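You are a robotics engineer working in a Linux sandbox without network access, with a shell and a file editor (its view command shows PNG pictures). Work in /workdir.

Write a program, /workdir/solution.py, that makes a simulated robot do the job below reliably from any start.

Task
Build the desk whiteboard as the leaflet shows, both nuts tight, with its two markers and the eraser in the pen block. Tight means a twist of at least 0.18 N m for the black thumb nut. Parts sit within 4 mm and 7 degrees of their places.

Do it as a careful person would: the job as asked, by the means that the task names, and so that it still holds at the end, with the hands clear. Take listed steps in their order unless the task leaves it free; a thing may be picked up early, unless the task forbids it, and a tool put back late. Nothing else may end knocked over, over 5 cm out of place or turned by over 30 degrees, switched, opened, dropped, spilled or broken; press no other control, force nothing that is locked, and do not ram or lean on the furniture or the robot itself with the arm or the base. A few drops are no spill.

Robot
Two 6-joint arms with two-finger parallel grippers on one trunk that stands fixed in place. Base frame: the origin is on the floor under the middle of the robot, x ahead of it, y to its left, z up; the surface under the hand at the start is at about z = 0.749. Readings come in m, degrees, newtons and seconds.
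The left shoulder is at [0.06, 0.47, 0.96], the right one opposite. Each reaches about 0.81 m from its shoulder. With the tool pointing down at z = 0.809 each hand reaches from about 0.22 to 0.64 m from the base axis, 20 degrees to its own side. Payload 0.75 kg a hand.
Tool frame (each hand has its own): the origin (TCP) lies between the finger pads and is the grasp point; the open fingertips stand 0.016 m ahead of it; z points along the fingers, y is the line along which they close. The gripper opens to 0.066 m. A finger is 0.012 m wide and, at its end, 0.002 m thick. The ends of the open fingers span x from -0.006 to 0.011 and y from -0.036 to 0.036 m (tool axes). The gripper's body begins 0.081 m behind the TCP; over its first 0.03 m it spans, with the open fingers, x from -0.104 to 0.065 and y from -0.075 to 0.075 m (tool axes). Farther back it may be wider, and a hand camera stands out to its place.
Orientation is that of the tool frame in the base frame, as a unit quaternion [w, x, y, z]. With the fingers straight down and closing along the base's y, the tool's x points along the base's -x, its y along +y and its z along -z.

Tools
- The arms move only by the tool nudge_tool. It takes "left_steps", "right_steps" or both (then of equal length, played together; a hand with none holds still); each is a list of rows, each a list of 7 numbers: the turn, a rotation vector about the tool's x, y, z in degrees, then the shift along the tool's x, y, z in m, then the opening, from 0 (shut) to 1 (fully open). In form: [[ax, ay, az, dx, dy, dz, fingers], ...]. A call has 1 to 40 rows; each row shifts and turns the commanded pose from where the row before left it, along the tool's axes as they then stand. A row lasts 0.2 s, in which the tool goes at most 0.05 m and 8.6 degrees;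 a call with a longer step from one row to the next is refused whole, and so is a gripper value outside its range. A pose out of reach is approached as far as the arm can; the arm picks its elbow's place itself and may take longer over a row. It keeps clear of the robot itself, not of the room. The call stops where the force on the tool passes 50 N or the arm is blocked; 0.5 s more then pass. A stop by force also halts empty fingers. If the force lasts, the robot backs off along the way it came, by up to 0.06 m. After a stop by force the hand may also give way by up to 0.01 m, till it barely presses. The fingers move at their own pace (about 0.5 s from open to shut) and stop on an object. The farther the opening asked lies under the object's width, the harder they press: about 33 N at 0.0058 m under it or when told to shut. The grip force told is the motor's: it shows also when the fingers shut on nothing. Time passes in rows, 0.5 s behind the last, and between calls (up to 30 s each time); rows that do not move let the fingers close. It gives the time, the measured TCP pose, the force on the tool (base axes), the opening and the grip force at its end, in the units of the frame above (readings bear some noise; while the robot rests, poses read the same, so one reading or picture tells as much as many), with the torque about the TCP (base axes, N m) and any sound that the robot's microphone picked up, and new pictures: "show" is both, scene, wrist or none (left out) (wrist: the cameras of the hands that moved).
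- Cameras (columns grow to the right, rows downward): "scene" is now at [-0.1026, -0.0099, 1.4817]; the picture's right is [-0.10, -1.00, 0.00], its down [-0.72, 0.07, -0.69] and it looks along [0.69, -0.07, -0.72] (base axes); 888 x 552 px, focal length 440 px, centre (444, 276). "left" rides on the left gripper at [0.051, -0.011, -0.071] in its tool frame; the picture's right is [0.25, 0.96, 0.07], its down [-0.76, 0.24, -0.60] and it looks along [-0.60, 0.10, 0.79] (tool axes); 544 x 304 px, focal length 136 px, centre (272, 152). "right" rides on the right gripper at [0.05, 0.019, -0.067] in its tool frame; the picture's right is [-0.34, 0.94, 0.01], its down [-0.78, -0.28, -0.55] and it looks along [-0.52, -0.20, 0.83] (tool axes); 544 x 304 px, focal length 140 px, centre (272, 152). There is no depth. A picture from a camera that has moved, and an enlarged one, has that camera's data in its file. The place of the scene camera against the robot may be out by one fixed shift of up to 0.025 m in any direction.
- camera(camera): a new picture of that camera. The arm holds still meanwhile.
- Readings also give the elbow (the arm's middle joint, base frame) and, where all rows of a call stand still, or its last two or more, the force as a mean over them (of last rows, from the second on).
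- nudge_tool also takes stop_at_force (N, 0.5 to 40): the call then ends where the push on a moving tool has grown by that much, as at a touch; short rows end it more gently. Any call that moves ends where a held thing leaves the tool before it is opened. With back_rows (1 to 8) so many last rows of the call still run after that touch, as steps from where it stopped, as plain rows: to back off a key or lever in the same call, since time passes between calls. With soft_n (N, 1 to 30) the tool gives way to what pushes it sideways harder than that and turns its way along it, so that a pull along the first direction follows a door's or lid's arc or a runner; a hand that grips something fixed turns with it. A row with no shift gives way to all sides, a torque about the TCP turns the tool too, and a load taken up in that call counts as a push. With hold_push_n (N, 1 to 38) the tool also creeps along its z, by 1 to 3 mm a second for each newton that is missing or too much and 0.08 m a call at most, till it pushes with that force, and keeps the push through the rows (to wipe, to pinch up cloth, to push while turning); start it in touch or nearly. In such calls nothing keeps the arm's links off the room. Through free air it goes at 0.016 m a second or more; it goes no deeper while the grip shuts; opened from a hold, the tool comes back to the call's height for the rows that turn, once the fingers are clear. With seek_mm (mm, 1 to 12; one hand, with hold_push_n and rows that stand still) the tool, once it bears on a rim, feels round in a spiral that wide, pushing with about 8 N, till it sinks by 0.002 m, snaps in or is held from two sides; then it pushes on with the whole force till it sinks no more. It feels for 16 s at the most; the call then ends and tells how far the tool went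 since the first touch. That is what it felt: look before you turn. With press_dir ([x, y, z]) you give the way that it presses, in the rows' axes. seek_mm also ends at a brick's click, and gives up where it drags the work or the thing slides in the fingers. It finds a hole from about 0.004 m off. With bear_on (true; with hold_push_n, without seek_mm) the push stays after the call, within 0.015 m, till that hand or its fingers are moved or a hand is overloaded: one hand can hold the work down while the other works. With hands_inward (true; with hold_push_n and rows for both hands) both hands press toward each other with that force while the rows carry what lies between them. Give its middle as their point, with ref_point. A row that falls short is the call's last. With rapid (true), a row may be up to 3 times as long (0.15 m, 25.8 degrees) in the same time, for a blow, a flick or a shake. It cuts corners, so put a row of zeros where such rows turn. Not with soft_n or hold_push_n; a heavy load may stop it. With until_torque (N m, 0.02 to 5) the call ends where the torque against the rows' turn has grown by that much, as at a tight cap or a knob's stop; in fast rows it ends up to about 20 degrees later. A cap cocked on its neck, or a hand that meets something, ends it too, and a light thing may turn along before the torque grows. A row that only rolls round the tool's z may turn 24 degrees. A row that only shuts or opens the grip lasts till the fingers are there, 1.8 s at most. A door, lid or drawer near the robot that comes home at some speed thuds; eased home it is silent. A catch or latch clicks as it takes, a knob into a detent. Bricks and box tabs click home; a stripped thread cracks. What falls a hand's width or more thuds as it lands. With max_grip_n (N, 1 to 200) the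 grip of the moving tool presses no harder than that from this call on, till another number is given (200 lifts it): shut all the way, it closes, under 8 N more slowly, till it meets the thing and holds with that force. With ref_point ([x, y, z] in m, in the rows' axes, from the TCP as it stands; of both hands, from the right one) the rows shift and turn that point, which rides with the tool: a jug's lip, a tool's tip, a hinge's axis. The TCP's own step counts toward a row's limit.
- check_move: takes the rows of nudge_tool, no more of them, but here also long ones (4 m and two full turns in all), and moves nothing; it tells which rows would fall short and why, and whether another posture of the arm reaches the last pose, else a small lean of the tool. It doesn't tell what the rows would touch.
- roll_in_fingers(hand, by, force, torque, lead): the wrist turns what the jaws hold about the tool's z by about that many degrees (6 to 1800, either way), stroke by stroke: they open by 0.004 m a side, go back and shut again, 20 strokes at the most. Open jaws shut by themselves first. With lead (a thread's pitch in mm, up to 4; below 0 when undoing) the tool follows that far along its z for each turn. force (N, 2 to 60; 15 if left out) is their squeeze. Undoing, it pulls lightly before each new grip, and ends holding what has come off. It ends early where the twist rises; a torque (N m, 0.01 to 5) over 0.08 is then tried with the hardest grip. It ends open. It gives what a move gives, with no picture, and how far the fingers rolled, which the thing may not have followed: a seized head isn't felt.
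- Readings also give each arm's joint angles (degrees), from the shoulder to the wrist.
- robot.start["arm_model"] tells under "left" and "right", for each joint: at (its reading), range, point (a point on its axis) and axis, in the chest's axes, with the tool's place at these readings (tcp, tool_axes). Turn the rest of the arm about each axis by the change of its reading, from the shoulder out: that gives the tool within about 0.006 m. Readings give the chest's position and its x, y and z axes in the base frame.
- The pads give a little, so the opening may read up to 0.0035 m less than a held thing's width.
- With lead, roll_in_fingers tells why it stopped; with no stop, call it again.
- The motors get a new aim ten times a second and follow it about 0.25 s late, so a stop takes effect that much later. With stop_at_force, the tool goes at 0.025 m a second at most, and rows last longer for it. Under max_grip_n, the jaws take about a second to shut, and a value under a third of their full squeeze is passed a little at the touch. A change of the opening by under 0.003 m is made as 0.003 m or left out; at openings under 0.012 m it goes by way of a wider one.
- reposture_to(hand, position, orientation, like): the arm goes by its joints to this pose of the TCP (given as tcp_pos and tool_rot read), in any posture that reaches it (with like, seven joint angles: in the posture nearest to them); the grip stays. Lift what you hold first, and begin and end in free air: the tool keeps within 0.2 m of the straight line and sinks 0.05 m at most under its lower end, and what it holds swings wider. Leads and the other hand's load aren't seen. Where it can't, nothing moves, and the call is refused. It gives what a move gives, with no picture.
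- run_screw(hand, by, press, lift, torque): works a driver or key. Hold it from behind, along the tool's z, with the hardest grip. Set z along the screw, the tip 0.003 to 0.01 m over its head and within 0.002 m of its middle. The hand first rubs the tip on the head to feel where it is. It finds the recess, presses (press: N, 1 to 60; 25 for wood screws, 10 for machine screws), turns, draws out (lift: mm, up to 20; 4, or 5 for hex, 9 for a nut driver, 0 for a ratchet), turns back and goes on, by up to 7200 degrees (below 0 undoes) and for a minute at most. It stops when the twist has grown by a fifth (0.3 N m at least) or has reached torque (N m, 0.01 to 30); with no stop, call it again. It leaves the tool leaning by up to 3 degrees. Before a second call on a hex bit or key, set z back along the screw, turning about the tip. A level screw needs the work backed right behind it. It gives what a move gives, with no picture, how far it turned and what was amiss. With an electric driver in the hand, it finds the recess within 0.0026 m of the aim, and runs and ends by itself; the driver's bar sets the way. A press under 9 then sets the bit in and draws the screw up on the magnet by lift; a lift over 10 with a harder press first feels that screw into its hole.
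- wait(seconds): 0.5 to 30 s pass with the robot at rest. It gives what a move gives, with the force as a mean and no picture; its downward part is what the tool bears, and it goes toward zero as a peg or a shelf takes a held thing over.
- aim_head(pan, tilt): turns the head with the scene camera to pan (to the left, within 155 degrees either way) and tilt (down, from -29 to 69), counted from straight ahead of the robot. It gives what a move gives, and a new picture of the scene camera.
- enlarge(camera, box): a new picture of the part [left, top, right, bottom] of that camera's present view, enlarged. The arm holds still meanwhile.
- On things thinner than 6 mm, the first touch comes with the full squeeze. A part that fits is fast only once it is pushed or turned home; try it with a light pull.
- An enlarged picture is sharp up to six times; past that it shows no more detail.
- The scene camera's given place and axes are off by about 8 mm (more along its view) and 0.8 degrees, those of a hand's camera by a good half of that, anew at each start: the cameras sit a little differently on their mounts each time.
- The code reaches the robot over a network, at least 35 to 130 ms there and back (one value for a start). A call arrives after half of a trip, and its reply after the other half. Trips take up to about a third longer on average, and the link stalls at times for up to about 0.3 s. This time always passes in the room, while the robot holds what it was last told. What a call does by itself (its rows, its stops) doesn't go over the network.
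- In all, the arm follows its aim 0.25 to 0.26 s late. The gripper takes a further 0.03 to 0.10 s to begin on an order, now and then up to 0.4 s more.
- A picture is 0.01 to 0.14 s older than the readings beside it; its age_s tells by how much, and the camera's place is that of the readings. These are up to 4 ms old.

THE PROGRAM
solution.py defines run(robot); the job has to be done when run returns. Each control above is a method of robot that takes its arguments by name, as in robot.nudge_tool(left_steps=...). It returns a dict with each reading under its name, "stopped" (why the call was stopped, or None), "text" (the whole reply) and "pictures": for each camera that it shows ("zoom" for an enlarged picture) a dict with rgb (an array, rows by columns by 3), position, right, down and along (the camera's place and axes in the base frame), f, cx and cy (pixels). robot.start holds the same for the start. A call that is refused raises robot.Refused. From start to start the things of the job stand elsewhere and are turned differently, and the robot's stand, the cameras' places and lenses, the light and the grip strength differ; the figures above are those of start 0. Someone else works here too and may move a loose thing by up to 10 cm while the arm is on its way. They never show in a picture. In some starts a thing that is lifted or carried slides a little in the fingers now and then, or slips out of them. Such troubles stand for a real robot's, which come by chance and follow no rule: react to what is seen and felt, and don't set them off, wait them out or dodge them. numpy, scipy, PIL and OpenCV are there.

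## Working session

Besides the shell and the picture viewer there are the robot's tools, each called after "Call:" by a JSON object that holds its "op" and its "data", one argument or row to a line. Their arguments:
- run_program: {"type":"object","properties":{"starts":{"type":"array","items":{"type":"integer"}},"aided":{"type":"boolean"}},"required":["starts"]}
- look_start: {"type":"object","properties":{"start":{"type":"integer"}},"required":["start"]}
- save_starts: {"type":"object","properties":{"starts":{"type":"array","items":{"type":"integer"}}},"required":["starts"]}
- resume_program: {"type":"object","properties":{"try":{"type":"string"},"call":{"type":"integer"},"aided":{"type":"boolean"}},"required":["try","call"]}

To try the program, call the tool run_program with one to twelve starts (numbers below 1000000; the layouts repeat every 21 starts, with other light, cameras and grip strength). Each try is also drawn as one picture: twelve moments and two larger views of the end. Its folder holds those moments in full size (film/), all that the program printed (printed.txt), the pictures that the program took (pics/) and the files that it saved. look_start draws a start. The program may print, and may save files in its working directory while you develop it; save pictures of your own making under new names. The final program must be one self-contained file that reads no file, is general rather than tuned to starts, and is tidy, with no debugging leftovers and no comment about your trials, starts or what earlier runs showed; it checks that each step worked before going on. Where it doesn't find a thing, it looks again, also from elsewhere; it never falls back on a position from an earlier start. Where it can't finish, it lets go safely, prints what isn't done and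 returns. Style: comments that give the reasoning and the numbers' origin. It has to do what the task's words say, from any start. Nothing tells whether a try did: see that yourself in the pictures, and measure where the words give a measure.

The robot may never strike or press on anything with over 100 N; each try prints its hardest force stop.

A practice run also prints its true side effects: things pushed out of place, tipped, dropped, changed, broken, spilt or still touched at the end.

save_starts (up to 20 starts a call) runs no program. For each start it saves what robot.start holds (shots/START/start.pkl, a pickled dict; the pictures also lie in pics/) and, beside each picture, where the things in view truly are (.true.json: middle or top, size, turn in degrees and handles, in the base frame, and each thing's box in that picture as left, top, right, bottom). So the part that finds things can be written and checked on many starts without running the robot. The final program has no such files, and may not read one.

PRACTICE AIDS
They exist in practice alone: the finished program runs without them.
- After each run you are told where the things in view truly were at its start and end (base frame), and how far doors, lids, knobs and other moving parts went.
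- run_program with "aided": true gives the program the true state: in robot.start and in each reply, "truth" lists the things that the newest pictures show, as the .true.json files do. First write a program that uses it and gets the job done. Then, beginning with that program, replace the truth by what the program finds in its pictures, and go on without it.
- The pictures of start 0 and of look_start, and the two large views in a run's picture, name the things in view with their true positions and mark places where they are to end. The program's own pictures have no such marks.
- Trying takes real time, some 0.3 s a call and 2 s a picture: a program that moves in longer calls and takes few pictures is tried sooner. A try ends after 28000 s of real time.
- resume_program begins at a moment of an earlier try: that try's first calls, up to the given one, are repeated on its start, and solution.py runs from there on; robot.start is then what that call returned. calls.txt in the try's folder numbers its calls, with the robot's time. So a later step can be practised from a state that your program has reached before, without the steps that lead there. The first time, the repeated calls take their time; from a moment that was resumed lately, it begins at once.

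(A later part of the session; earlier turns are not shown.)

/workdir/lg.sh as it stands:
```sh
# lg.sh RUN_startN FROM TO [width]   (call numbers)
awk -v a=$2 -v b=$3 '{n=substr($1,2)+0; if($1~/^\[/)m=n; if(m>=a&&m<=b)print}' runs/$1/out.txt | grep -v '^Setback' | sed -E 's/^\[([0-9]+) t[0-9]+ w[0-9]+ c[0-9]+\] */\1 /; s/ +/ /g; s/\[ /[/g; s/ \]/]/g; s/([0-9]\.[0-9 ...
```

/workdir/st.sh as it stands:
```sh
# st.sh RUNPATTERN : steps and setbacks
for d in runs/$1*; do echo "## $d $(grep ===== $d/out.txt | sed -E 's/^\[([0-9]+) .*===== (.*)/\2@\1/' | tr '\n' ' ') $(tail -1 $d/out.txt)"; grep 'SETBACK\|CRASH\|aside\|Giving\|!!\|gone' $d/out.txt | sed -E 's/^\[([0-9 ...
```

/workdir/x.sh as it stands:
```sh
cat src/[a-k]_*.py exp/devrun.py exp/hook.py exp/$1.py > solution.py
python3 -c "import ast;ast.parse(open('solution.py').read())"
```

```bash
cd /workdir && cat src/g_finding.py | sed -n 200,408p; cat exp/devrun.py exp/hook.py exp/full.py
```

```text
    for T in guesses:
        part.T = T
        fit = Fit(pictures, [part], others, {part: prior(part)}, tries=tries, rounds=2 + (tries > 4), spacing=5)
        merit = fit.merit(chance=0.45)
        # Most parts stand as they will in the end, so any other attitude has to fit clearly better.
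        results.append((merit - 0.6 * math.sqrt(abs(merit)) * (part.T[2, 2] < 0.6), fit, part.T))
    globals().get("MERITS", []).append([(round(r[0], 1), round(r[1].support()[0], 2)) for r in results])  #DEV
    merit, fit, part.T = max(results, key=lambda result: result[0])
    return merit, fit


def lying_doubt(part, mm, leaning=1):
    """Covariance of a part whose corners may be so many mm off."""
    turns = mm * turn_per_mm(core(part)) / DEG * np.maximum(np.abs(part.T[2, :3]), leaning)
    return doubt_about(part, part.T @ pose(core(part)[:3]), spread(mm, turns))


def lookalikes(part, T):
    turns = [STANDING] + LOOKALIKES.get(part.recipe, [])
    return [T @ turned_about(np.eye(4), part.shape.middle if part.recipe is eraser_shape else core(part)[:3] * EZ, R)
            for R in turns]


def search(cell, part, picture, area):
    """Put the part where the picture most likely shows it in that area; tells whether it does show there."""
    part.found = False
    known, eye = cell.occluders(), picture.camera.T[:3, 3]
    best = 0, 0, part.T, True
    for fallen, leaning, guesses in Clues(cell, picture, known).candidates(cell, part, area):
        guesses = [T for guess in guesses for T in lookalikes(part, guess)]
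        best_pose(part, guesses, [picture], known, lambda p: lying_doubt(p, 1.5, leaning))
        merit, fit = best_pose(part, lookalikes(part, part.T), [picture], known, lambda p: lying_doubt(p, 2.5, leaning), 8)
        come_to_rest(cell, part, eye)
        merit *= 1 - 0.2 * leaning       # the freedom to lean would improve any fit a little
        best = max(best, (merit, fit.least_support(part), part.T, bool(leaning)), key=lambda found: found[0])
        if fit.support()[0] > 0.72 and merit > 6:
            break
    merit, support, part.T, part.sways = best
    part.found = merit > (8 if part.recipe is post_shape else 2.2) and support > 0.42
    cell.robot.say("  search", part.name, "m %.1f s %.2f" % (merit, support), part.found, "lean" * part.sways, np.rint(apply(inverse(cell.board.T), part.middle) / cell.scale), "up", part.T[:3, 2])  #DEV
    globals()["LAST"] = best  #DEV
    return part.found


def area_about(cell, part, by):
    x, y, _ = apply(inverse(cell.board.T), part.middle) / cell.scale
    return x - by, x + by, y - by, y + by


def find_board(cell):
    """The foot is the one dark oblong on the desk; the board's own edges then place the scene camera against it."""
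    picture, told = cell.snap(cell.eye), cell.eye.T
    grid = np.moveaxis(np.mgrid[200:900:4, -560:560:4, 775:776], 0, -1)[:, :, 0]
    shade = tones(picture.sample(picture.project(grid)[0]))[..., 2]
    yaws, contrast = np.arange(-30, 31, 2) * DEG, []
    for yaw in yaws:
        xy = np.moveaxis(np.mgrid[-180:181:4, -180:181:4], 0, -1) @ rz(yaw)[:2, :2]
        out = np.concatenate([xy, -xy], -1) - (66, 146, 66, 146)
        masks = [out.max(-1) < -6] + [(out[..., k] > 0) & (out.max(-1) < 18) for k in range(4)]
        inside, *rims = (cv2.filter2D(shade, -1, mask / mask.sum()) for mask in masks)
        contrast.append((np.min(rims, axis=0) + np.mean(rims, axis=0) / 2 - 1.5 * inside) * picture.shows(grid, 60))
    contrast, fixtures = np.array(contrast), [cell.foot, cell.board]
    for _ in range(4):
        k, i, j = best_of(-contrast)
        contrast[:, max(i - 8, 0):i + 8, max(j - 8, 0):j + 8] = 0
        cell.board.T = pose((*grid[i, j, :2], 749 + BOARD), rz(yaws[k]))
        cell.eye.T = told
        for seen, share in (([cell.foot], 1), ([cell.foot], 0.5), (fixtures, 0.4), (fixtures, 0.2)):
            # Turning the camera about the foot keeps the foot, which is placed already, where it is in the picture.
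            doubt = doubt_about(cell.eye, cell.foot.T, spread(7, [1.5, 1.5, 3.5])) + depth_doubt(cell.foot, cell.eye, 35)
            fit = Fit([picture], seen, fixtures, {cell.eye: share ** 2 * doubt}, tries=30, spacing=4)
        cell.robot.say("  board", grid[i, j], fit.support())  #DEV
        if fit.support()[0] > 0.5:
            cell.board.found = True
            return
    raise Setback("the framing board with the foot is not to be seen")


def panorama(cell):
    """The whole desk, put together from six enlarged pictures."""
    lens = cell.eye.lens
    wide, high = (lens.size // 3).tolist()
    top = int(np.clip(lens.project(cell.spot(-40, 0, 20))[0][1] - high, 0, high))
    tiles = [[cell.robot.enlarge(camera="scene", box=[u, v, u + wide, v + high])["pictures"]["zoom"]
              for u in (0, wide, 2 * wide)] for v in (top, top + high)]
    return Picture({**tiles[0][0], "rgb": np.vstack([np.hstack([t["rgb"] for t in row]) for row in tiles])}, cell.eye)


def look_over(cell, picture):
    """See that the loose parts still lie where they did, and look for those that don't."""
    loose, known = [p for p in cell.parts if p.parent is cell.board], cell.occluders()
    for part in loose:
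        if part.found:
            before = part.local
            fit = Fit([picture], [part], known, {part: lying_doubt(part, 0.6)}, tries=3, rounds=2, spacing=5)
            part.local = before
            if fit.least_support(part) < 0.36 and fit.support()[1] > 15:
                part.lose()
                cell.robot.say("  gone", part.name, "%.2f %d" % fit.support(), "%.2f" % fit.least_support(part))  #DEV
    for part in loose:
        if not part.found:
            # Posts mirror the desk and have no colour of their own: far from their last place, much passes for one.
            last = part.local
            search(cell, part, picture, area_about(cell, part, 190) if part.recipe is post_shape else DESK)
            if not part.found or any(norm(part.middle - spot) < 12 for spot in part.mirages):
                part.found, part.local = False, last


def look_again(cell):
    picture = panorama(cell)
    cell.follow_board(picture)
    cell.follow_foot(picture)
    look_over(cell, picture)


def first_look(cell):
    find_board(cell)
    picture, fixtures = panorama(cell), cell.things()
    Fit([picture], fixtures, fixtures, {cell.eye: doubt_about(cell.eye, cell.foot.T, spread(2, 0.5))}, spacing=6)
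    cell.parts = [Part(name, recipe, cell.scale, cell.board) for name, recipe in KIT]
    for part in cell.parts:
        part.T = pose(cell.spot(0, 350, 0))       # the search for the posts begins round their holders
    for _ in range(2):
        look_over(cell, picture)
    for part in cell.parts:
        if part.recipe is post_shape and not part.found:
            part.haunts = [pose(cell.spot(x, 350, 0)) for x in (40, -40)]
    cell.robot.fitlog("first", Fit([picture], cell.things(), cell.things(), {}, tries=1), [picture], big=True)  #DEV


def look_at(cell, points, part=None):
    """Bring a hand's camera close to these points, on another side than the scene camera and out of its way."""
    middle, eye, options = points.mean(0), cell.eye.T[:3, 3], []
    rays = (points[:8, None] + unit(eye - points[:8])[:, None] * np.arange(50, 500, 50)[:, None]).reshape(-1, 3)
    rays, others = placed(np.eye(4), np.hstack([rays, 0 * rays + 15])), [b for b in cell.resting() if b is not part]
    for arm in cell.arms:
        q = cell.viewpoints(arm, middle, (110, 210), 32, 1200)
        q = q[np.argsort(np.abs(q - arm.planned).max(1))[:30]]
        places = (forward(arm.base, q) @ arm.camera.local)[:, :3, 3]
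        for posture, place, room in zip(q, places, clearance(arm_boxes(arm.base, q, OPEN), rays)):
            cost = (4 * (1 - unhidden(place, points, others).mean()) + 1.5 * (room < 0) + norm(place - middle) / 100
                    + 2 * (unit(place - middle) @ unit(eye - middle)) ** 2 + 0.5 * np.abs(posture - arm.planned).max())
            options.append((cost + max(38 - posture[2] / DEG, 0) / 10, arm, posture))
    if not options:
        raise Setback("no hand's camera gets near enough")
    _, arm, posture = min(options, key=lambda option: option[0])
    cell.park(cell.other(arm))
    arm.opening = OPEN
    cell.go(arm, posture)
    cell.robot.tag = "look"  #DEV
    cell.survey({}, [(arm.camera, None)])
    return arm


def inspect(cell, part):
    """Measure a loose part from two sides, which also shows the way round that it lies."""
    arm = look_at(cell, corners(part), part)
    views = [(cell.eye, around(corners(part), 10)), (arm.camera, around(corners(part), 22), 3)]
    size = part.shape.high - part.shape.low
    if part.recipe in (post_shape, rail_shape):
        ends = apply(part.T, part.shape.middle + np.outer(SIDES, (size / 2 - 15) * (size == size.max())))
        end = ends[0] if part.recipe is post_shape else min(ends, key=lambda end: norm(end - arm.camera.T[:3, 3]))
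        views.append((arm.camera, around(end, 25), 4))
    pictures, others = cell.still_pictures(views), cell.occluders()

    def fitted(guesses):
        fit = best_pose(part, guesses, pictures, others, lambda p: lying_doubt(p, 2) + depth_doubt(p, cell.eye, 5), 8)[1]
        cell.robot.fitlog("inspect " + part.name, fit, pictures, "%s least %.3f hand %.3f %s" % ([int(m[0]) for m in MERITS[-1]], fit.least_support(part), fit.support(part, arm.camera)[0], tw(before, part.T)))  #DEV
        return min(fit.least_support(part), fit.support(part, arm.camera)[0])

    before, leaning = part.T, part.sways
    support = fitted(lookalikes(part, before))
    if leaning or support < 0.55:
        guesses, area = [part.T], area_about(cell, part, 40)
        for picture in pictures[:2]:
            if search(cell, part, picture, area):
                guesses += lookalikes(part, part.T)
        support = fitted(guesses)
    if support < 0.44:
        part.T = before
        part.mirages.append(part.middle)
        part.lose()
        raise Setback(f"the {part.name} is not where it was seen")
    part.found, part.haunts = True, []


def seek(cell, part, views):
    """Look for a part with the hands' cameras, first where the scene camera can't see."""
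    spots = cell.spot(*np.mgrid[DESK[0] + 50:DESK[1] - 30:20, DESK[2] + 40:DESK[3] - 30:20, 8:9].reshape(3, -1))
    spots = spots[clearance(placed(poses(spots, np.tile(STANDING, (len(spots), 1, 1))), np.zeros((1, 6))),
                            cell.obstacles()) > 5]
    worth = 1.0 + 30 * ~unhidden(cell.eye.T[:3, 3], spots, cell.resting() + [cell.DECK])
    for spot in part.mirages:
        worth += 200 * (np.linalg.norm((spots - spot)[:, :2], axis=1) < 40)
    close = np.linalg.norm(spots[:, None] - spots, axis=2) < 70
    for _ in range(views):
        near = close[np.argmax(close @ worth)]
        targets = spots[RANDOM.choice(len(spots), 16, p=near * worth / (near @ worth))]
        worth[near] *= 0.3
        try:
            arm = look_at(cell, targets)
        except Setback:
            continue
        picture = cell.snap(arm.camera, around(targets, np.ptp(part.shape.corners, axis=0).max() / 2), 3)
        if search(cell, part, picture, DESK):
            break
        worth[picture.shows(spots, 25) & unhidden(arm.camera.T[:3, 3], spots, cell.occluders())] *= 0.01
    for arm in cell.arms:
        cell.park(arm)

import pickle,time,os,json,sys,traceback,glob
np.set_printoptions(precision=2,suppress=True,linewidth=200)
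def draw(fit,pic,k=1,gamma=0.7):
    im=np.clip(255*(pic.rgb[...,::-1]/255.)**gamma,0,255).astype(np.uint8);im=cv2.resize(im,None,fx=k,fy=k,interpolation=cv2.INTER_CUBIC)
    for p in (fit.probes if fit else []):
        if p.picture is pic:
            for uv,a in zip(p.uv,p.agreement()):
                cv2.circle(im,tuple(int(x) for x in np.rint(((uv+.5)*k-.5)*8)),8,(0,255,0) if a>.5 else (0,200,255) if a>.2 else (0,0,255),-1,cv2.LINE_AA,3)
    return im
def tw(A,B): return twist_between(A,B)*[1,1,1,1/DEG,1/DEG,1/DEG]
class Logged:
    def __init__(s,robot):
        s._r=robot;s.start=robot.start;s.Refused=robot.Refused;s.log=[];s.tag='';s.extra={};s.out=open('out.txt','w');s.t=0;s.truth=[];s.t0=time.time();s.base=0;s.cell=None
        os.makedirs('fit',exist_ok=True)
    def say(s,*a):
        print('[%d t%.0f w%.0f c%.0f]'%(s.base+len(s.log),s.t,time.time()-s.t0,time.process_time()),*a,file=s.out);s.out.flush()
    def fitlog(s,tag,fit,pics,text='',big=False):
        if fit: s.say('  fit',tag,'sup %.2f %d'%fit.support(),text)
        if big: return cv2.imwrite('fit/%04d_%s.jpg'%(s.base+len(s.log),tag),draw(fit,pics[0]))
        ims=[draw(fit,p) for p in pics];ims=[cv2.resize(i,(700,int(700*i.shape[0]/i.shape[1])),interpolation=cv2.INTER_AREA if i.shape[1]>700 else cv2.INTER_CUBIC) for i in ims]
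        G=np.zeros((436*((len(ims)+1)//2),1400 if len(ims)>1 else 700,3),np.uint8)
        for k,i in enumerate(ims): G[k//2*436:k//2*436+min(436,i.shape[0]),k%2*700:k%2*700+700]=i[:436]
        cv2.imwrite('fit/%04d_%s.jpg'%(s.base+len(s.log),tag.replace(' ','_')),G,[cv2.IMWRITE_JPEG_QUALITY,85])
    def __getattr__(s,name):
        f=getattr(s._r,name)
        def call(**k):
            t0=time.time();r=f(**k);s.t=r.get('t',s.t);s.last=r
            s.log.append(dict(n=s.base+len(s.log)+1,name=name,tag=s.tag,args=k,extra=dict(s.extra),r={a:b for a,b in r.items() if a!='pictures'},dt=time.time()-t0,pics={c:{a:b for a,b in p.items() if a!='rgb'} for c,p in r.get('pictures',{}).items()}))
            if r.get('truth'): s.truth=r['truth']
            odd=[l for l in r['text'].split('\n') if l and not l.startswith(('t:','left_','right_','chest','head pan','left joints','right joints','taken')) and 'of its own' not in l]
            if odd: s.say('  !!',name,odd)
            return r
        return call
    def save(s): pickle.dump(({a:({c:{x:y for x,y in p.items() if x!='rgb'} for c,p in b.items()} if a=='pictures' else b) for a,b in s.start.items()},s.log),open('log.pkl','wb'))
    def checkpoint(s,cell,tag):
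        class P(pickle.Pickler):
            def persistent_id(_,o):
                if o is s: return 'robot'
                n=getattr(o,'__name__',None) if callable(o) else None
                if isinstance(n,str) and globals().get(n) is o and getattr(o,'__module__',None)==Body.__module__: return n
        P(open('state_%s_%d.pkl'%(tag.replace(' ','_'),s.base+len(s.log)),'wb')).dump(cell);s.save()
    def restore(s,path):
        class U(pickle.Unpickler):
            def persistent_load(_,n): return s if n=='robot' else globals()[n]
        s.base=int(path.split('_')[-1][:-4]);return U(open(path,'rb')).load()
KIND={'grooved post':'post','cross rail':'rail','cork strip':'cork','white panel':'panel','top bar':'bar','yellow sign':'sign','pen block':'block','slim blue marker':'marker','slim red marker':'marker','green eraser':'eraser','black thumb nut':'nut'}
def true_pose(t):
    return pose([t['centre'][0]*1e3,t['centre'][1]*1e3,t['foot_top_z'][0]*1e3],rz((t['yaw']+(-90 if 'post' in t['name'] else 90))*DEG))
def cheat(cell,T):
    f=[t for t in T if 'foot' in t['name']][0];sc=[t for t in T if 'framing' in t['name']][0]['size'][0]/.76
    E=cell.eye.T;cell.rescale(sc);cell.board.T=true_pose(f);cell.eye.T=E
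    for t in T:
        if t['name'] in KIND and t['tilt']<2:
            k=KIND[t['name']];p=Part(t['name'].replace('slim ','') if k=='marker' else k,globals()[k+'_shape'],sc,cell.board);p.T=true_pose(t);p.found=True;cell.parts.append(p)
MERITS=[];real_run=globals().get('run')
def run(robot):
    R=Logged(robot);g=globals();g['print']=lambda *a,**k:(__builtins__['print'] if isinstance(__builtins__,dict) else __builtins__.print)(*a,**{'file':R.out,**k})
    try: main(R)
    except Exception as e: R.say('CRASH',repr(e),' < '.join('%s:%d'%(f.name,f.lineno) for f in traceback.extract_tb(e.__traceback__)[::-1]))
    R.say('END');R.save()
def resume(R,pattern,only=None):
    b=R.restore(glob.glob('/workdir/runs/'+pattern)[0])
    if not b.done: b.persist(b.clear_the_back)
    for name in [n for n in STEPS if n not in b.done][:only]:
        R.say('=====',name);b.persist(lambda:b.step(name));R.checkpoint(b,name)
_made=made
def made(recipe,scale):
    s=_made(recipe,scale);s.key=(recipe.__name__,float(scale));return s
_pinit=Picture.__init__
def _pi(self,data,camera): _pinit(self,data,camera);self.meta={a:b for a,b in data.items() if a!='rgb'}
Picture.__init__=_pi
_SH={}
def _dump(R,obj,path):
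    class P(pickle.Pickler):
        def persistent_id(_,o):
            if o is R: return 'robot'
            if isinstance(o,Shape) and hasattr(o,'key'): return o.key
            n=getattr(o,'__name__',None) if callable(o) else None
            if isinstance(n,str) and globals().get(n) is o and getattr(o,'__module__',None)==Body.__module__: return n
    P(open(path,'wb')).dump(obj)
def _load(R,path):
    class U(pickle.Unpickler):
        def persistent_load(_,n):
            if isinstance(n,tuple):
                if n not in _SH: _SH[n]=made(globals()[n[0]],n[1])
                return _SH[n]
            return R if n=='robot' else globals()[n]
    return U(open(path,'rb')).load()
def _cp(s,b,tag): _dump(s,b,'state_%s_%d.pkl'%(tag.replace(' ','_'),s.base+len(s.log)));s.save()
def _rs(s,path): s.base=int(path.split('_')[-1][:-4]);return _load(s,path)
Logged.checkpoint=_cp;Logged.restore=_rs
_survey0=Cell.survey;_still0=Cell.still_pictures;_ARGS=[None]
def _survey1(self,priors,views,mishap=None):
    _ARGS[0]=(priors,mishap)
    try: return _survey0(self,priors,views,mishap)
    finally: _ARGS[0]=None
def _still1(self,views):
    pics=_still0(self,views);R=self.robot
    if isinstance(R,Logged):
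        os.makedirs('case',exist_ok=True);_dump(R,(self,_ARGS[0],[(p.camera,p.meta) for p in pics]),'case/%04d_%s.pkl'%(R.base+len(R.log),R.tag if _ARGS[0] else 'inspect'))
    return pics
Cell.survey=_survey1;Cell.still_pictures=_still1
_ga=Logged.__getattr__
def _ga1(s,name):
    f=_ga(s,name)
    def call(**k):
        r=f(**k)
        for c in sorted(r.get('pictures',{})): r['pictures'][c]['k']=s.__dict__.setdefault('np',0);s.np+=1
        return r
    return call
Logged.__getattr__=_ga1
def main(R): real_run(R)
```

```bash
cd /workdir && sh x.sh full && wc solution.py && cp -r src bak/src_1030
```

```text
  2766  17408 140404 solution.py
```

Call:
{"op": "run_program", "data": {
  "starts": [88,89,94,85]
}}

```text
start 88: the program ran to its end; ended at 1417 s after 924 calls; force stops 0; side effects: none; picture: runs/026_start88/film.png
truly, at the start (base frame, m): grooved post middle [0.466, 0.411, 0.858], turned -92.0 degrees; grooved post middle [0.391, 0.427, 0.858], turned -83.0 degrees; cross rail middle [0.387, 0.364, 0.772], turned -169.0 degrees; cork strip middle [0.435, -0.145, 0.773], turned -174.0 degrees; cross rail middle [0.379, 0.319, 0.772], turned -169.0 degrees; white panel middle [0.442, -0.205, 0.805], turned 173.0 degrees; top bar middle [0.4, 0.282, 0.772], turned -169.0 degrees; yellow sign middle [0.388, -0.098, 0.773], turned -82.0 degrees; pen block middle [0.315, 0.1, 0.77], turned 92.0 degrees; slim blue marker middle [0.317, 0.419, 0.812], turned -157.0 degrees; slim red marker middle [0.257, 0.413, 0.812], turned 164.0 degrees; green eraser middle [0.276, -0.186, 0.769], turned -141.0 degrees; black thumb nut middle [0.25, 0.042, 0.755], turned -61.0 degrees; black thumb nut middle [0.513, -0.072, 0.764],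 turned 87.0 degrees; framing board middle [0.408, 0.104, 0.766], turned -84.0 degrees; memo board foot middle [0.463, 0.11, 0.776], turned -84.0 degrees
truly, at the end (base frame, m): grooved post middle [0.462, 0.227, 0.873], turned 99.0 degrees; grooved post middle [0.506, 0.009, 0.873], turned -78.0 degrees; cross rail middle [0.484, 0.117, 0.847], turned -79.0 degrees; cork strip middle [0.483, 0.118, 0.825], turned 101.0 degrees; cross rail middle [0.483, 0.118, 0.802], turned -79.0 degrees; white panel middle [0.484, 0.117, 0.902], turned -78.0 degrees; top bar middle [0.485, 0.118, 0.957], turned 101.0 degrees; yellow sign middle [0.484, 0.117, 0.97], turned -79.0 degrees; pen block middle [0.315, 0.1, 0.77], turned 92.0 degrees; slim blue marker middle [0.317, 0.419, 0.812], turned -157.0 degrees; slim red marker middle [0.257, 0.413, 0.812], turned 164.0 degrees; green eraser middle [0.274, -0.186, 0.769], turned -141.0 degrees; black thumb nut middle [0.461, 0.23, 0.969], turned 176.0 degrees; black thumb nut middle [0.512, -0.072, 0.764], turned 87.0 degrees; small whiteboard middle [0.543, 0.662, 0.752], turned -81.0 degrees
truly, parts that move: divide key slides from 0 (shut) to 2 (open) mm: -0 at the start, -0 to -0 on the way, -0 at the end

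start 89: the program ran to its end; ended at 864 s after 696 calls; force stops 3, the hardest at 54 N; side effects: none; picture: runs/026_start89/film.png
truly, at the start (base frame, m): grooved post middle [0.592, 0.334, 0.859], turned 176.0 degrees; grooved post middle [0.513, 0.339, 0.859], turned 174.0 degrees; cross rail middle [0.488, 0.292, 0.768], turned 180.0 degrees; cork strip middle [0.461, -0.273, 0.768], turned -164.0 degrees; cross rail middle [0.486, 0.232, 0.768], turned 1.0 degrees; white panel middle [0.451, -0.337, 0.803], turned 176.0 degrees; top bar middle [0.497, 0.182, 0.767], turned -169.0 degrees; yellow sign middle [0.52, -0.297, 0.769], turned 175.0 degrees; pen block middle [0.316, 0.042, 0.765], turned -95.0 degrees; slim blue marker middle [0.369, 0.348, 0.81], turned 80.0 degrees; slim red marker middle [0.434, 0.344, 0.81], turned -84.0 degrees; green eraser middle [0.4, -0.131, 0.767], turned -31.0 degrees; black thumb nut middle [0.48, -0.228, 0.758], turned 9.0 degrees; black thumb nut middle [0.43, 0.092, 0.758], turned 130.0 degrees; framing board middle [0.471, -0.006, 0.76], turned -94.0 degrees; memo board foot middle [0.531, -0.009, 0.772], turned -94.0 degrees
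truly, at the end (base frame, m): grooved post middle [0.532, 0.018, 0.881], turned -87.0 degrees; grooved post middle [0.521, 0.261, 0.883], turned 93.0 degrees; cross rail middle [0.529, 0.138, 0.854], turned -87.0 degrees; cork strip middle [0.532, 0.139, 0.83], turned 93.0 degrees; cross rail middle [0.534, 0.141, 0.806], turned -87.0 degrees; white panel middle [0.521, 0.136, 0.913], turned -86.0 degrees; top bar middle [0.484, 0.298, 0.767], turned -177.0 degrees; yellow sign middle [0.52, -0.297, 0.769], turned 175.0 degrees; pen block middle [0.316, 0.042, 0.765], turned -95.0 degrees; slim blue marker middle [0.369, 0.349, 0.81], turned 80.0 degrees; slim red marker middle [0.433, 0.345, 0.81], turned -84.0 degrees; green eraser middle [0.4, -0.13, 0.767], turned -31.0 degrees; black thumb nut middle [0.48, -0.228, 0.758], turned 9.0 degrees; black thumb nut middle [0.427, 0.093, 0.758], turned 136.0 degrees

start 94: the simulator could not run this start; take another

start 85: the program ran to its end; ended at 710 s after 524 calls; force stops 0; side effects: none; picture: runs/026_start85/film.png
truly, at the start (base frame, m): grooved post middle [0.583, 0.321, 0.854], turned 177.0 degrees; grooved post middle [0.533, 0.315, 0.854], turned 179.0 degrees; cross rail middle [0.525, 0.257, 0.767], turned 1.0 degrees; cork strip middle [0.503, -0.267, 0.768], turned 179.0 degrees; cross rail middle [0.524, 0.212, 0.767], turned -177.0 degrees; white panel middle [0.491, -0.328, 0.801], turned 17.0 degrees; top bar middle [0.518, 0.177, 0.766], turned -174.0 degrees; yellow sign middle [0.561, -0.397, 0.76], turned 22.0 degrees; pen block middle [0.403, 0.007, 0.765], turned 100.0 degrees; slim blue marker middle [0.397, 0.318, 0.808], turned -75.0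 degrees; slim red marker middle [0.458, 0.316, 0.808], turned 166.0 degrees; green eraser middle [0.588, -0.216, 0.766], turned 119.0 degrees; black thumb nut middle [0.46, -0.071, 0.758], turned 75.0 degrees; black thumb nut middle [0.471, 0.034, 0.758], turned -40.0 degrees; framing board middle [0.508, -0.013, 0.76], turned -91.0 degrees; memo board foot middle [0.564, -0.015, 0.771], turned -91.0 degrees
truly, at the end (base frame, m): grooved post middle [0.598, -0.128, 0.869], turned -91.0 degrees; grooved post middle [0.603, 0.098, 0.869], turned 89.0 degrees; cross rail middle [0.6, -0.015, 0.797], turned -91.0 degrees; cork strip middle [0.503, -0.267, 0.768], turned 179.0 degrees; cross rail middle [0.6, -0.016, 0.811], turned 89.0 degrees; white panel middle [0.491, -0.328, 0.801], turned 17.0 degrees; top bar middle [0.518, 0.177, 0.766], turned -174.0 degrees; yellow sign middle [0.561, -0.397, 0.76], turned 22.0 degrees; pen block middle [0.403, 0.007, 0.765], turned 100.0 degrees; slim blue marker middle [0.397, 0.318, 0.808], turned -75.0 degrees; slim red marker middle [0.458, 0.317, 0.808], turned 166.0 degrees; green eraser middle [0.588, -0.216, 0.766], turned 119.0 degrees; black thumb nut middle [0.46, -0.071, 0.758], turned 75.0 degrees; black thumb nut middle [0.471, 0.034, 0.758], turned -40.0 degrees
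truly, parts that move: top desk drawer slides from 0 (shut) to 340 (open) mm: 0 at the start, 0 to 0 on the way, 0 at the end
```

```bash
cd /workdir && sh st.sh 026 200 20
```

```text
## runs/026_start85 left post@82 right post@139 lower rail@216  [524 t710 w1215 c92] END
325 SETBACK the rail is not in its place check_seated
434 SETBACK the rail is not in its place check_seated
452 SETBACK no grip on the rail leads to its place first_grip < take < bring
470 SETBACK no grip on the rail leads to its place first_grip < take < bring
487 SETBACK no grip on the rail leads to its place first_grip < take < bring
504 SETBACK no grip on the rail leads to its place first_grip < take < bring
520 SETBACK no grip on the rail leads to its place first_grip < take < bring
Giving up, as no grip on the rail leads to its place. Not done: lower rail, cork, upper rail, panel, bar, sign, left nut, right nut, block, eraser, blue marker, red marker
## runs/026_start88 left post@101 right post@158 lower rail@216 cork@286 upper rail@431 panel@488 bar@583 sign@659 left nut@717  [924 t1417 w2573 c128] END
107 gone cork 0.29 145 0.15
305 SETBACK the cork is not where it was seen inspect < fetch
326 SETBACK the cork is not where it was seen inspect < fetch
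807 !! nudge_tool ['stopped in row 36 (left hand): the held thing left the tool; the commanded pose is now the measured one']
807 SETBACK the left arm was stopped: stopped in row 36 (left hand): the held thing left the tool; the commanded pose is now the measured one send < follow < tighten
810 SETBACK the left arm can't follow a straight line here line < recover < persist
838 SETBACK the nut does not come tight tighten
862 !! nudge_tool ['stopped in row 38 (left hand): the held thing left the tool; the commanded pose is now the measured one']
862 SETBACK the left arm was stopped: stopped in row 38 (left hand): the held thing left the tool; the commanded pose is now the measured one send < follow < tighten
865 SETBACK the left arm can't follow a straight line here line < recover < persist
887 !! nudge_tool ['stopped in row 24 (left hand): the held thing left the tool; the commanded pose is now the measured one']
887 SETBACK the left arm was stopped: stopped in row 24 (left hand): the held thing left the tool; the commanded pose is now the measured one send < follow < tighten
918 !! nudge_tool ['stopped in row 22 (left hand): the held thing left the tool; the commanded pose is now the measured one']
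918 SETBACK the left arm was stopped: stopped in row 22 (left hand): the held thing left the tool; the commanded pose is now the measured one send < follow < tighten
Giving up, as the left arm was stopped: stopped in row 22 (left hand): the held thing left the tool; the commanded pose is now the measured one. Not done: left nut, right nut, block, eraser, blue mark
## runs/026_start89 left post@82 right post@137 lower rail@210 cork@357 upper rail@453 panel@549  [696 t864 w1494 c99] END
635 !! nudge_tool ['stops so far: 1, the hardest at 54 N', 'stopped in row 5 (left hand): the force on the tool passed its limit at 54 N (the readings are from after the stop); the commanded pose is n
635 SETBACK the left arm was stopped: stopped in row 5 (left hand): the force on the tool passed its limit at 54 N (the readings are from after the stop); the commanded pose is now the measured one se
636 !! wait ['stops so far: 1, the hardest at 54 N']
637 !! reposture_to ['stops so far: 1, the hardest at 54 N']
638 !! nudge_tool ['stops so far: 2, the hardest at 54 N', 'stopped in row 5 (left hand): the force on the tool passed its limit at 50 N (the readings are from after the stop); the commanded pose is n
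638 SETBACK the left arm was stopped: stopped in row 5 (left hand): the force on the tool passed its limit at 50 N (the readings are from after the stop); the commanded pose is now the measured one se
639 !! wait ['stops so far: 2, the hardest at 54 N']
640 !! reposture_to ['stops so far: 2, the hardest at 54 N']
641 !! nudge_tool ['stops so far: 3, the hardest at 54 N', 'stopped in row 5 (left hand): the force on the tool passed its limit at 50 N (the readings are from after the stop); the commanded pose is n
641 SETBACK the left arm was stopped: stopped in row 5 (left hand): the force on the tool passed its limit at 50 N (the readings are from after the stop); the commanded pose is now the measured one se
642 !! wait ['stops so far: 3, the hardest at 54 N']
643 !! reposture_to ['stops so far: 3, the hardest at 54 N']
644 !! nudge_tool ['stops so far: 3, the hardest at 54 N', 'stopped in row 4 (left hand): the held thing left the tool; the commanded pose is now the measured one']
644 SETBACK the left arm was stopped: stopped in row 4 (left hand): the held thing left the tool; the commanded pose is now the measured one send < follow < travel < go < park < recover < persist
645 !! wait ['stops so far: 3, the hardest at 54 N']
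646 !! reposture_to ['stops so far: 3, the hardest at 54 N']
647 !! nudge_tool ['stops so far: 3, the hardest at 54 N']
648 !! nudge_tool ['stops so far: 3, the hardest at 54 N']
654 gone bar 0.08 168 0.07
659 !! wait ['stops so far: 3, the hardest at 54 N']
```

View /workdir/runs/026_start88/film.png

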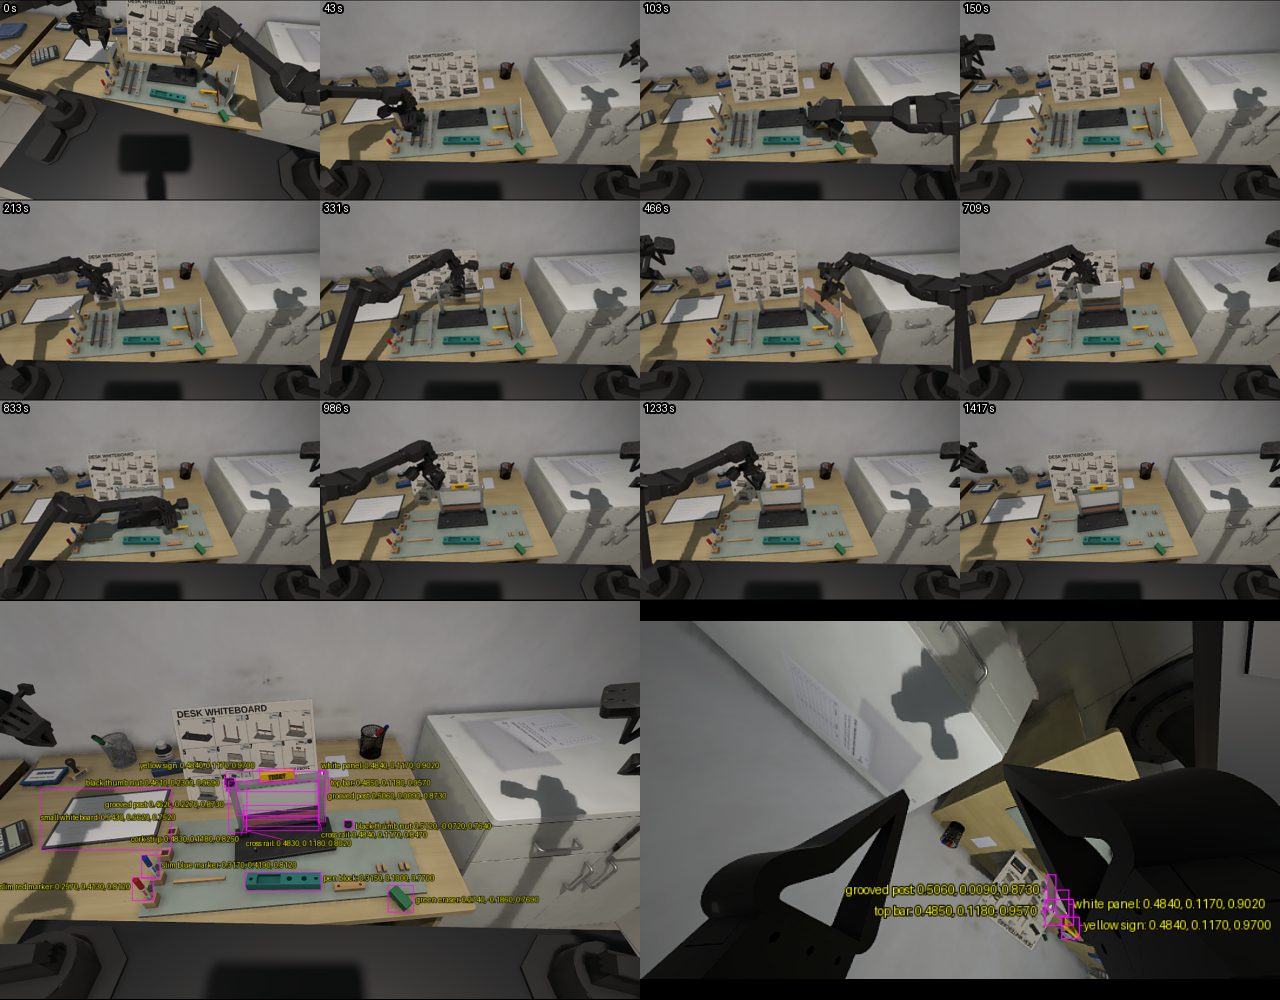

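```bash
cd /workdir && sh lg.sh 026_start88 760 840 200
```

```text
761 usual 0.5 96 rare 0.5 96 merit 169.9 169.9 [0.0 0.0 -0.0 -0.1 0.1 -0.1]
761 fit survey inside sup 0.7 550 nut 0.5 96 post 0.9 79 bar 0.9 199 trim[0.7 -0.0 -0.5 -0.1 0.0 -0.0]
761 slid [-0.0 0.0 -0.1 -0.0 0.3 -0.0] least 0.57
761 mates [0. 0. 0. -0.1 -0.0 0.0] [-0.0 0.2 -0. 0. -0. 0.0]
761 inside? err [0.2 0.0 -1.3 -0.1 0.1 -0.1] F [2. -2. 6.] gap 22.8 h -1.5 keys [-0.0 -0.8 -0.]
762 pressed err [-0.8 0.3 1.2 -0.1 -0.1 -0.1] F [12. -7. 4.] gap 22.8 h -1.2 keys [-0.7 0.3 -0.]
763 open err [-0.7 0.2 1.2 -0.1 -0.2 -0.1] F [12. -6. 2.] gap 31.8
766 foot [-0.2 -0.0 -0.0] [0.1 -0.0 0.0] 0.8 395
770 crept
774 usual 0.6 160 rare 0.6 160 merit 272.6 272.5 [-0.1 -0.0 0.1 -0.2 0.2 0.]
774 fit survey seated sup 0.7 1333 nut 0.6 160 post 0.9 190 bar 0.9 488
774 seated [-0.5 -0.2 1.2 -0.1 0.6 0.] h 1.3 sup 0.6 least 0.65
774 swing left 296 lean 0 [-29. 25. 61. 0. 94. -173.]
779 crept
783 fit survey nut sup 0.7 804 nut 0.7 125 post 0.8 76 bar 0.9 236 trim[0.3 -0.3 0.3 -0.0 -0.0 -0.0]
783 nut at 0.6
787 turns 0.8 sq 17 twist 0.0 err [-1.0 -0.4 0.0 -0. -0.0 -0.0] F [16. -10. 1.] gap 22.6
789 turns 1.6 sq 17 twist 0.0 err [-0.6 -0.6 1.1 -0.0 -0.2 -0.2] F [15. -9. 2.] gap 22.8
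801 turns 6.6 sq 17 twist 0.1 err [-1.4 -1.2 0.4 0.1 0.1 0.6] F [14. -9. -0.] gap 23.2
803 turns 7.4 sq 21 twist 0.1 err [-1.3 -0.5 1.9 -0.0 -0.2 0.8] F [0. -1. 0.] gap 22.8
805 turns 8.2 sq 27 twist 0.2 err [-0.3 -0.5 2.1 0.0 -0.1 1.2] F [15. -10. 2.] gap 23.0
807 !! nudge_tool ['stopped in row 36 (left hand): the held thing left the tool; the commanded pose is now the measured one']
807 SETBACK the left arm was stopped: stopped in row 36 (left hand): the held thing left the tool; the commanded pose is now the measured one send:994 < follow:1006 < tighten:2438 < step:2559 < <lambd
810 SETBACK the left arm can't follow a straight line here line:1027 < recover:2591 < persist:2600
819 foot [1.0 -2.7 -0.5] [1.1 -2.8 -0.4] 0.8 245
820 foot [-0.2 -0.0 0.] [0.9 -2.8 -0.4] 0.8 397
824 usual 0.6 160 rare 0.6 160 merit 251.2 256.6 [0.3 0.0 -0.5 -0.6 0.9 -0.0]
824 fit survey seated sup 0.7 1312 nut 0.6 160 post 0.9 202 bar 0.9 454
824 seated [-0.5 -0.3 -5.0 -0.9 1.7 -0.0] h -5.1 sup 0.6 least 0.66
824 swing left 296 lean 0 [-29. 26. 59. 0. 95. -171.]
829 fit survey nut sup 0.7 783 nut 0.7 125 post 0.8 78 bar 0.8 221 trim[0.3 -0.3 0.5 -0.0 -0.0 -0.0]
829 nut at -5.1
833 turns 0.8 sq 17 twist 0.1 err [0.5 0.0 0.3 -0.0 -0.1 1.1] F [15. -9. 3.] gap 23.2
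835 turns 1.6 sq 21 twist 0.0 err [1.9 3.1 1.8 0.1 -0.2 0.5] F [10. -5. -0.] gap 20.0
838 SETBACK the nut does not come tight tighten:2454 < step:2559 < <lambda>:2642 < persist:2605
```

```bash
cd /workdir && sh lg.sh 026_start85 275 345 200
```

```text
277 usual 0.7 258 rare 0.7 260 merit 154.0 156.1 [0.0 0.0 -0.1 0.4 0.1 0.2]
277 fit survey hover sup 0.7 460 rail 0.7 258 post 0.8 188 post 0.6 92 trim[0.4 0.0 -1.0 -0.1 -0.0 -0.0]
277 slid [0.5 0.2 -0.3 3.5 -0.2 1.1] least 0.73
277 mates [0. -0. -0. -0.0 -0.1 -0.4] [0.0 -0.2 0.3 0.0 0.1 -0.1]
278 near err [-0.7 1.1 -0.0 -0.1 0.0 0.] F [2. 1. 5.] gap 12.2 h 179.2 keys [-0.7 -0.5 -9.7 -0.7 -0.3 0.]
283 usual 0.7 271 rare 0.7 272 merit 159.4 162.7 [0.0 -0.0 0.0 0.7 0.1 0.2]
283 fit survey near sup 0.7 519 rail 0.7 271 post 0.8 200 post 0.6 129 trim[0.3 -0.2 -1.1 -0.2 -0.1 -0.1]
283 slid [0.2 -0.0 0.3 0.2 -0.0 0.0] least 0.66
283 mates [0. 0. 0. 0.0 -0. 0.0] [0. 0. 0. -0.0 -0.1 -0.2]
284 arrive [0.4 -0.1 -0.0 -0.1 -0.1 0.0] bias [0.0 0.0 -0.0 -0.0 0.0 -0.1]
284 entry err [0.4 -0.1 -0.0 -0.1 -0.1 0.0] F [3. 1. 2.] gap 12.2 h 172.2 keys [0.4 -1.8 -9.5 0.4 -1.6 0.]
285 to 149 err [-0.0 0.3 0.2 0.0 -0.2 0.0] F [3. 2. 4.] gap 12.2 h 149.9 keys [-0.2 0.4 0. 0.0 0.4 -0.2]
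290 crept
295 usual 0.7 273 rare 0.7 270 merit 173.0 173.3 [-0.0 -0.0 -0.0 0.0 0.4 0.4]
295 fit survey inside sup 0.7 521 rail 0.7 273 post 0.8 197 post 0.8 144 trim[0.1 -0.5 -1.6 -0.2 -0.2 -0.1]
295 slid [0.4 0.2 0.2 0.7 -0.3 -0.0] least 0.68
295 mates [0. 0. 0. -0.0 -0.7 0.3] [0. 0. 0. -0.0 -0.4 -0.2]
295 inside? err [0.1 0.4 -0.9 -0.0 -0.2 0.1] F [2. 1. 4.] gap 12.2 h 148.8 keys [2.8 0.6 -1.3 0.8 0.6 0.0]
296 to 129 err [0.4 -0.4 -0.2 -0.3 0.1 0.1] F [-9. -9. 5.] gap 12.2 h 129.5 keys [0.1 -0.3 -1.1 0.6 -0.3 0.0]
297 to 109 err [1.6 -2. -0.0 -0.2 -0.0 -0.3] F [-8. -9. 6.] gap 12.2 h 109.6 keys [2.8 -2.0 -0.8 1.3 -2.0 0.0]
298 to 89 err [1.4 -2.6 -0.0 -0.1 -0. -0.4] F [-8. -9. 7.] gap 12.2 h 89.6 keys [2.7 -2.6 -0.5 1.0 -2.6 0.0]
299 to 69 err [1.3 -2.0 -0.5 -0.1 0.0 -0.2] F [-8. -8. 6.] gap 12.2 h 69.1 keys [2.1 -2.0 -0.4 1.1 -2.0 0.0]
300 to 49 err [1.5 -1.3 3.1 0.2 -0.6 -0.2] F [8. 10. -3.] gap 12.9 h 53.3 keys [2.4 -1.2 0.0 1.4 -1.2 -0.8]
301 to 29 err [1.8 1.6 13.9 0.6 -1.5 -0.0] F [-4. -4. -0.] gap 14.3 h 45.6 keys [2.4 1.7 0.0 2.1 1.7 -2.7]
303 wiggle err [1.4 -0.0 5. -0.1 -0.6 0.1] F [-3. -3. 0.] gap 14.5 h 34.7 keys [1.2 0.0 -0.3 1.7 0.0 0.]
305 wiggle err [-0.2 -1.3 0.7 -0.1 -0.0 0.1] F [-4. -4. 2.] gap 14.7 h 30.3 keys [-0.3 -1.3 -0.3 -0.0 -1.3 0.]
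306 to 9 err [2.2 3.4 14.8 0.6 -1.5 0.0] F [-8. -6. 5.] gap 16.3 h 26.4 keys [2.5 3.6 0. 2.6 3.7 -2.6]
308 wiggle err [1.2 0.8 4.5 -0.0 -0.7 -0.0] F [-11. -8. 7.] gap 16.1 h 14.2 keys [1.5 0.8 0. 1.3 0.8 -0.0]
310 wiggle err [-0.5 -0.4 -0.7 -0.2 0.0 0.0] F [-2. -3. 0.] gap 16.8 h 9.0 keys [-0.6 -0.4 -1.0 -0.4 -0.4 0.]
311 to 8 err [0.0 0.0 0.6 -0.1 -0.2 0.1] F [-10. -8. 4.] gap 16.8 h 8.9 keys [-0.4 0.0 -0.6 0.2 0.0 0.]
312 open err [-0.0 0.0 0.6 -0.0 -0.1 0.0] F [-2. -1. 0.] gap 26.0
317 foot [1.4 0.5 -0.1] [2.1 0.3 -0.4] 0.6 491
321 crept
325 usual 0.6 414 rare 0.8 404 merit 240.4 285.2 [-1.5 1.6 -9.7 -0.3 -2.4 -0.3]
325 fit survey seated sup 0.7 1895 rail 0.8 404 post 0.7 365 post 0.7 376
325 seated [0.0 0.0 -10.6 -0.3 -3.1 -0.2] h -10.2 sup 0.8 least 0.35
325 SETBACK the rail is not in its place check_seated:2398 < step:2557 < <lambda>:2642 < persist:2605
334 foot [0.1 -0.0 0.] [2.3 0.3 -0.4] 0.7 234
337 fit survey look sup 0.7 297 trim[0.1 0.8 -0.4 -0.1 0.1 -0.1]
341 fit inspect rail sup 0.6 481 [54, 34] least 0.541 hand 0.657 [-0.2 -0.4 0.1 -1.7 0.0 0.0]
341 search rail m 26.0 s 0.5 True lean [-49. 239. 18.] up [-0.0 0.0 1.]
341 search rail m 22.2 s 0.5 True [-44. 240. 17.] up [-0. -0. 1.]
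341 fit inspect rail sup 0.6 481 [54, 54, 34, 54, 26] least 0.541 hand 0.660 [-0.2 -0.4 0.1 -1.7 0.0 0.0]
341 plan rail direct inf take 3.2 build [4.7 4.2] best 14.1 left [-0. 18.8 6.5] z [-0. -0.2 -0.9] y [-1. 0. 0.] span 13
342 pre err [-0.4 -0.8 -0.1 0.0 0.0 0.1] F [3. -1. 5.] gap 21.6
```

```bash
cd /workdir && sh lg.sh 026_start89 575 636 220
```

```text
575 usual 0.9 119 rare 0.9 119 merit 67.4 67.7 [-0.1 0.0 -0.2 0.0 0.0 -0.0]
575 fit survey held sup 0.7 778 panel 0.9 119 trim[0.3 0.3 0.1 -0.2 0.0 0.0]
575 slid [-0.5 -0.1 -0.4 0.2 -0.6 -0.1] least 0.82
575 build right inf end [0. 0.] [0. 0. 0. 0. 0. 0.]
575 hand over [0. -61.5 13.3] z [-0. 1. 0.] y [-1. -0. 0.] [[36.0, 16.0, 76.0, 43.0, 80.0, -25.0], [-28.0, 43.0, 47.0, -67.0, 103.0, 57.0]]
579 usual 0.7 184 rare 0.7 184 merit 69.2 69.5 [0.1 -0.0 -0.0 0.0 -0.0 0.0]
579 fit survey held sup 0.7 986 panel 0.7 184 trim[0.9 -0.5 0.5 0.0 -0.0 -0.1]
579 slid [0.0 0.4 0.0 -0.0 0.6 0.0] least 0.65
580 pre err [0.8 -0.3 1.9 -0.0 -0.5 -0.0] F [-13. 6. -2.] gap 20.7
584 crept
588 usual 0.7 261 rare 0.7 260 merit 122.9 123.3 [0.0 -0.0 -0.0 0.0 -0.0 0.0]
588 fit survey over sup 0.7 1068 panel 0.7 261 trim[0.5 0.6 0.1 0.1 0.0 0.0] trim[1.1 -0.7 0.4 0.0 -0.0 -0.1]
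588 slid [0.0 0.0 0.1 0.0 0.0 0.0] least 0.67
589 near err [0.6 -0.3 -0.8 -0.1 0.0 -0.1] F [20. -12. 0.] gap 20.7
590 at err [0.6 1.3 -0.6 -0.1 -0.0 -0.3] F [11. -7. -1.] gap 20.7
591 shut on 5.9 err [0.6 1.2 -0.5 -0.1 -0.0 -0.3] F [17. -12. -0.] gap 5.4
593 open err [0.1 0.3 -1.6 -0.2 -0.0 0.3] F [0. 1. 3.] gap 20.4
598 crept
601 usual 0.7 195 rare 0.7 197 merit 74.2 74.9 [0.1 -0.0 -0.1 -0.0 -0.0 -0.0]
601 fit survey held sup 0.7 890 panel 0.7 195 trim[0.0 0.2 -0.4 0.0 0.0 0.0]
601 slid [0.0 0.3 -0.5 -0.2 0.0 -0.0] least 0.61
601 build left 4.4 end [8. 0.] [-23. 49. 47. -92. 70. -83.]
608 usual 0.8 258 rare 0.8 258 merit 173.0 173.1 [0.0 -0. -0. -0. 0. -0.]
608 fit survey hover sup 0.7 633 panel 0.8 258 post 0.7 177 post 0.7 179 trim[-0.0 -0.2 0.8 0.0 -0.2 0.1]
608 slid [0.3 -0.1 -0.2 0.0 0.0 -0.1] least 0.80
608 mates [0. -0. -0. -0.0 -0.0 -0.3] [0. 0. -0. 0.0 -0.0 0.4]
609 near err [1.0 0.1 -3.1 0.3 0.0 -0.2] F [2. -1. 2.] gap 5.4 h 121.0 keys [1.1 -0.9 -8.3 0.1 -0.8 0.]
615 usual 0.8 309 rare 0.8 309 merit 183.3 183.5 [0. 0.0 -0.0 0. -0.0 -0.0]
615 fit survey near sup 0.7 714 panel 0.8 309 post 0.7 178 post 0.7 183 trim[-0.1 -0.0 0.7 0.0 -0.2 0.1]
615 slid [0.0 -0.0 0.0 0.1 -0.0 0.0] least 0.77
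615 mates [0. 0. 0. 0.0 -0.0 -0.1] [0. 0. 0. 0. -0.0 -0.1]
616 arrive [-1.0 -1.3 -2.2 0.1 0.1 -0.0] bias [0.0 0.5 -0.5 0.4 0.1 -0.2]
617 arrive [1.2 0.0 -0.9 0.3 0.1 -0.] bias [0.0 0.6 -0.7 0.6 0.0 -0.4]
618 arrive [0.8 1.1 -3.2 0.0 0.1 0.0] bias [0.1 0.7 -0.6 0.6 0.1 -0.3]
619 arrive [0.8 0.6 0.5 0.3 -0.2 -0.0] bias [0.1 0.8 -0.8 0.8 0.1 -0.4]
620 arrive [-0.0 0.2 -4.2 0.1 0.0 0.0] bias [0.1 0.8 -0.7 0.8 0.1 -0.3]
620 entry err [-0.0 0.2 -4.2 0.1 0.0 0.0] F [-11. 5. 0.] gap 5.4 h 113.4 keys [-0.1 -1.1 -9. -0.1 -1. 0.]
621 to 95 err [0.1 -0.6 -1.6 0. 0.3 0.1] F [-1. 2. -9.] gap 5.4 h 93.8 keys [-0.5 -0.6 -0.0 0.0 -0.6 0.]
627 usual 0.8 364 rare 0.8 364 merit 187.9 187.4 [-0.0 -0.0 -0.0 -0.0 -0.0 0.0]
627 fit survey inside sup 0.7 813 panel 0.8 364 post 0.7 178 post 0.7 178 trim[-0.2 -0.2 0.0 -0.2 -0.7 0.1]
627 slid [-0.2 -0.0 -0.1 0.1 -0.3 0.5] least 0.83
627 mates [0. 0. 0. -0.0 -0.2 -0.0] [0. 0. 0. -0.0 -0.0 -0.0]
627 inside? err [0.1 -0.6 -1.6 0.0 0.2 0.1] F [-2. 1. -9.] gap 5.4 h 93.1 keys [1.7 -0.2 0.0 2.2 -0.2 -1.0]
628 to 75 err [-0.9 -0.5 2.1 -0.1 -0.0 -0.2] F [3. -2. 2.] gap 5.4 h 77.9 keys [-0.5 -0.8 -0.5 -1.3 -0.8 0.0]
629 to 55 err [-0.2 -0.4 2.9 -0.2 -0.6 -0.0] F [3. -1. 2.] gap 5.4 h 58.9 keys [0.8 -0.7 -0.8 0.7 -0.7 0.]
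630 to 35 err [0.4 -0.1 0.3 -0.0 -0.5 -0.0] F [3. -0. 2.] gap 5.4 h 35.8 keys [1.4 -0.2 -0.2 1.1 -0.2 0.]
631 to 15 err [1.0 0.1 1.9 -0.1 -0.5 0.1] F [0. -1. 2.] gap 5.4 h 17.7 keys [1.8 -0.0 -0.5 2.3 -0.0 0.]
632 to 8 err [0.9 0.0 2.2 -0.0 -0.4 0.1] F [-0. 0. 2.] gap 5.4 h 10.4 keys [1.6 0.0 -0.2 2.0 0.0 0.]
633 open err [1.1 -0.6 3.9 -0.6 -0.1 0.2] F [-0. 1. 3.] gap 14.4
635 !! nudge_tool ['stops so far: 1, the hardest at 54 N', 'stopped in row 5 (left hand): the force on the tool passed its limit at 54 N (the readings are from after the stop); the commanded pose is now the measured one'
635 SETBACK the left arm was stopped: stopped in row 5 (left hand): the force on the tool passed its limit at 54 N (the readings are from after the stop); the commanded pose is now the measured one send:994 < follow:1006
636 !! wait ['stops so far: 1, the hardest at 54 N']
```

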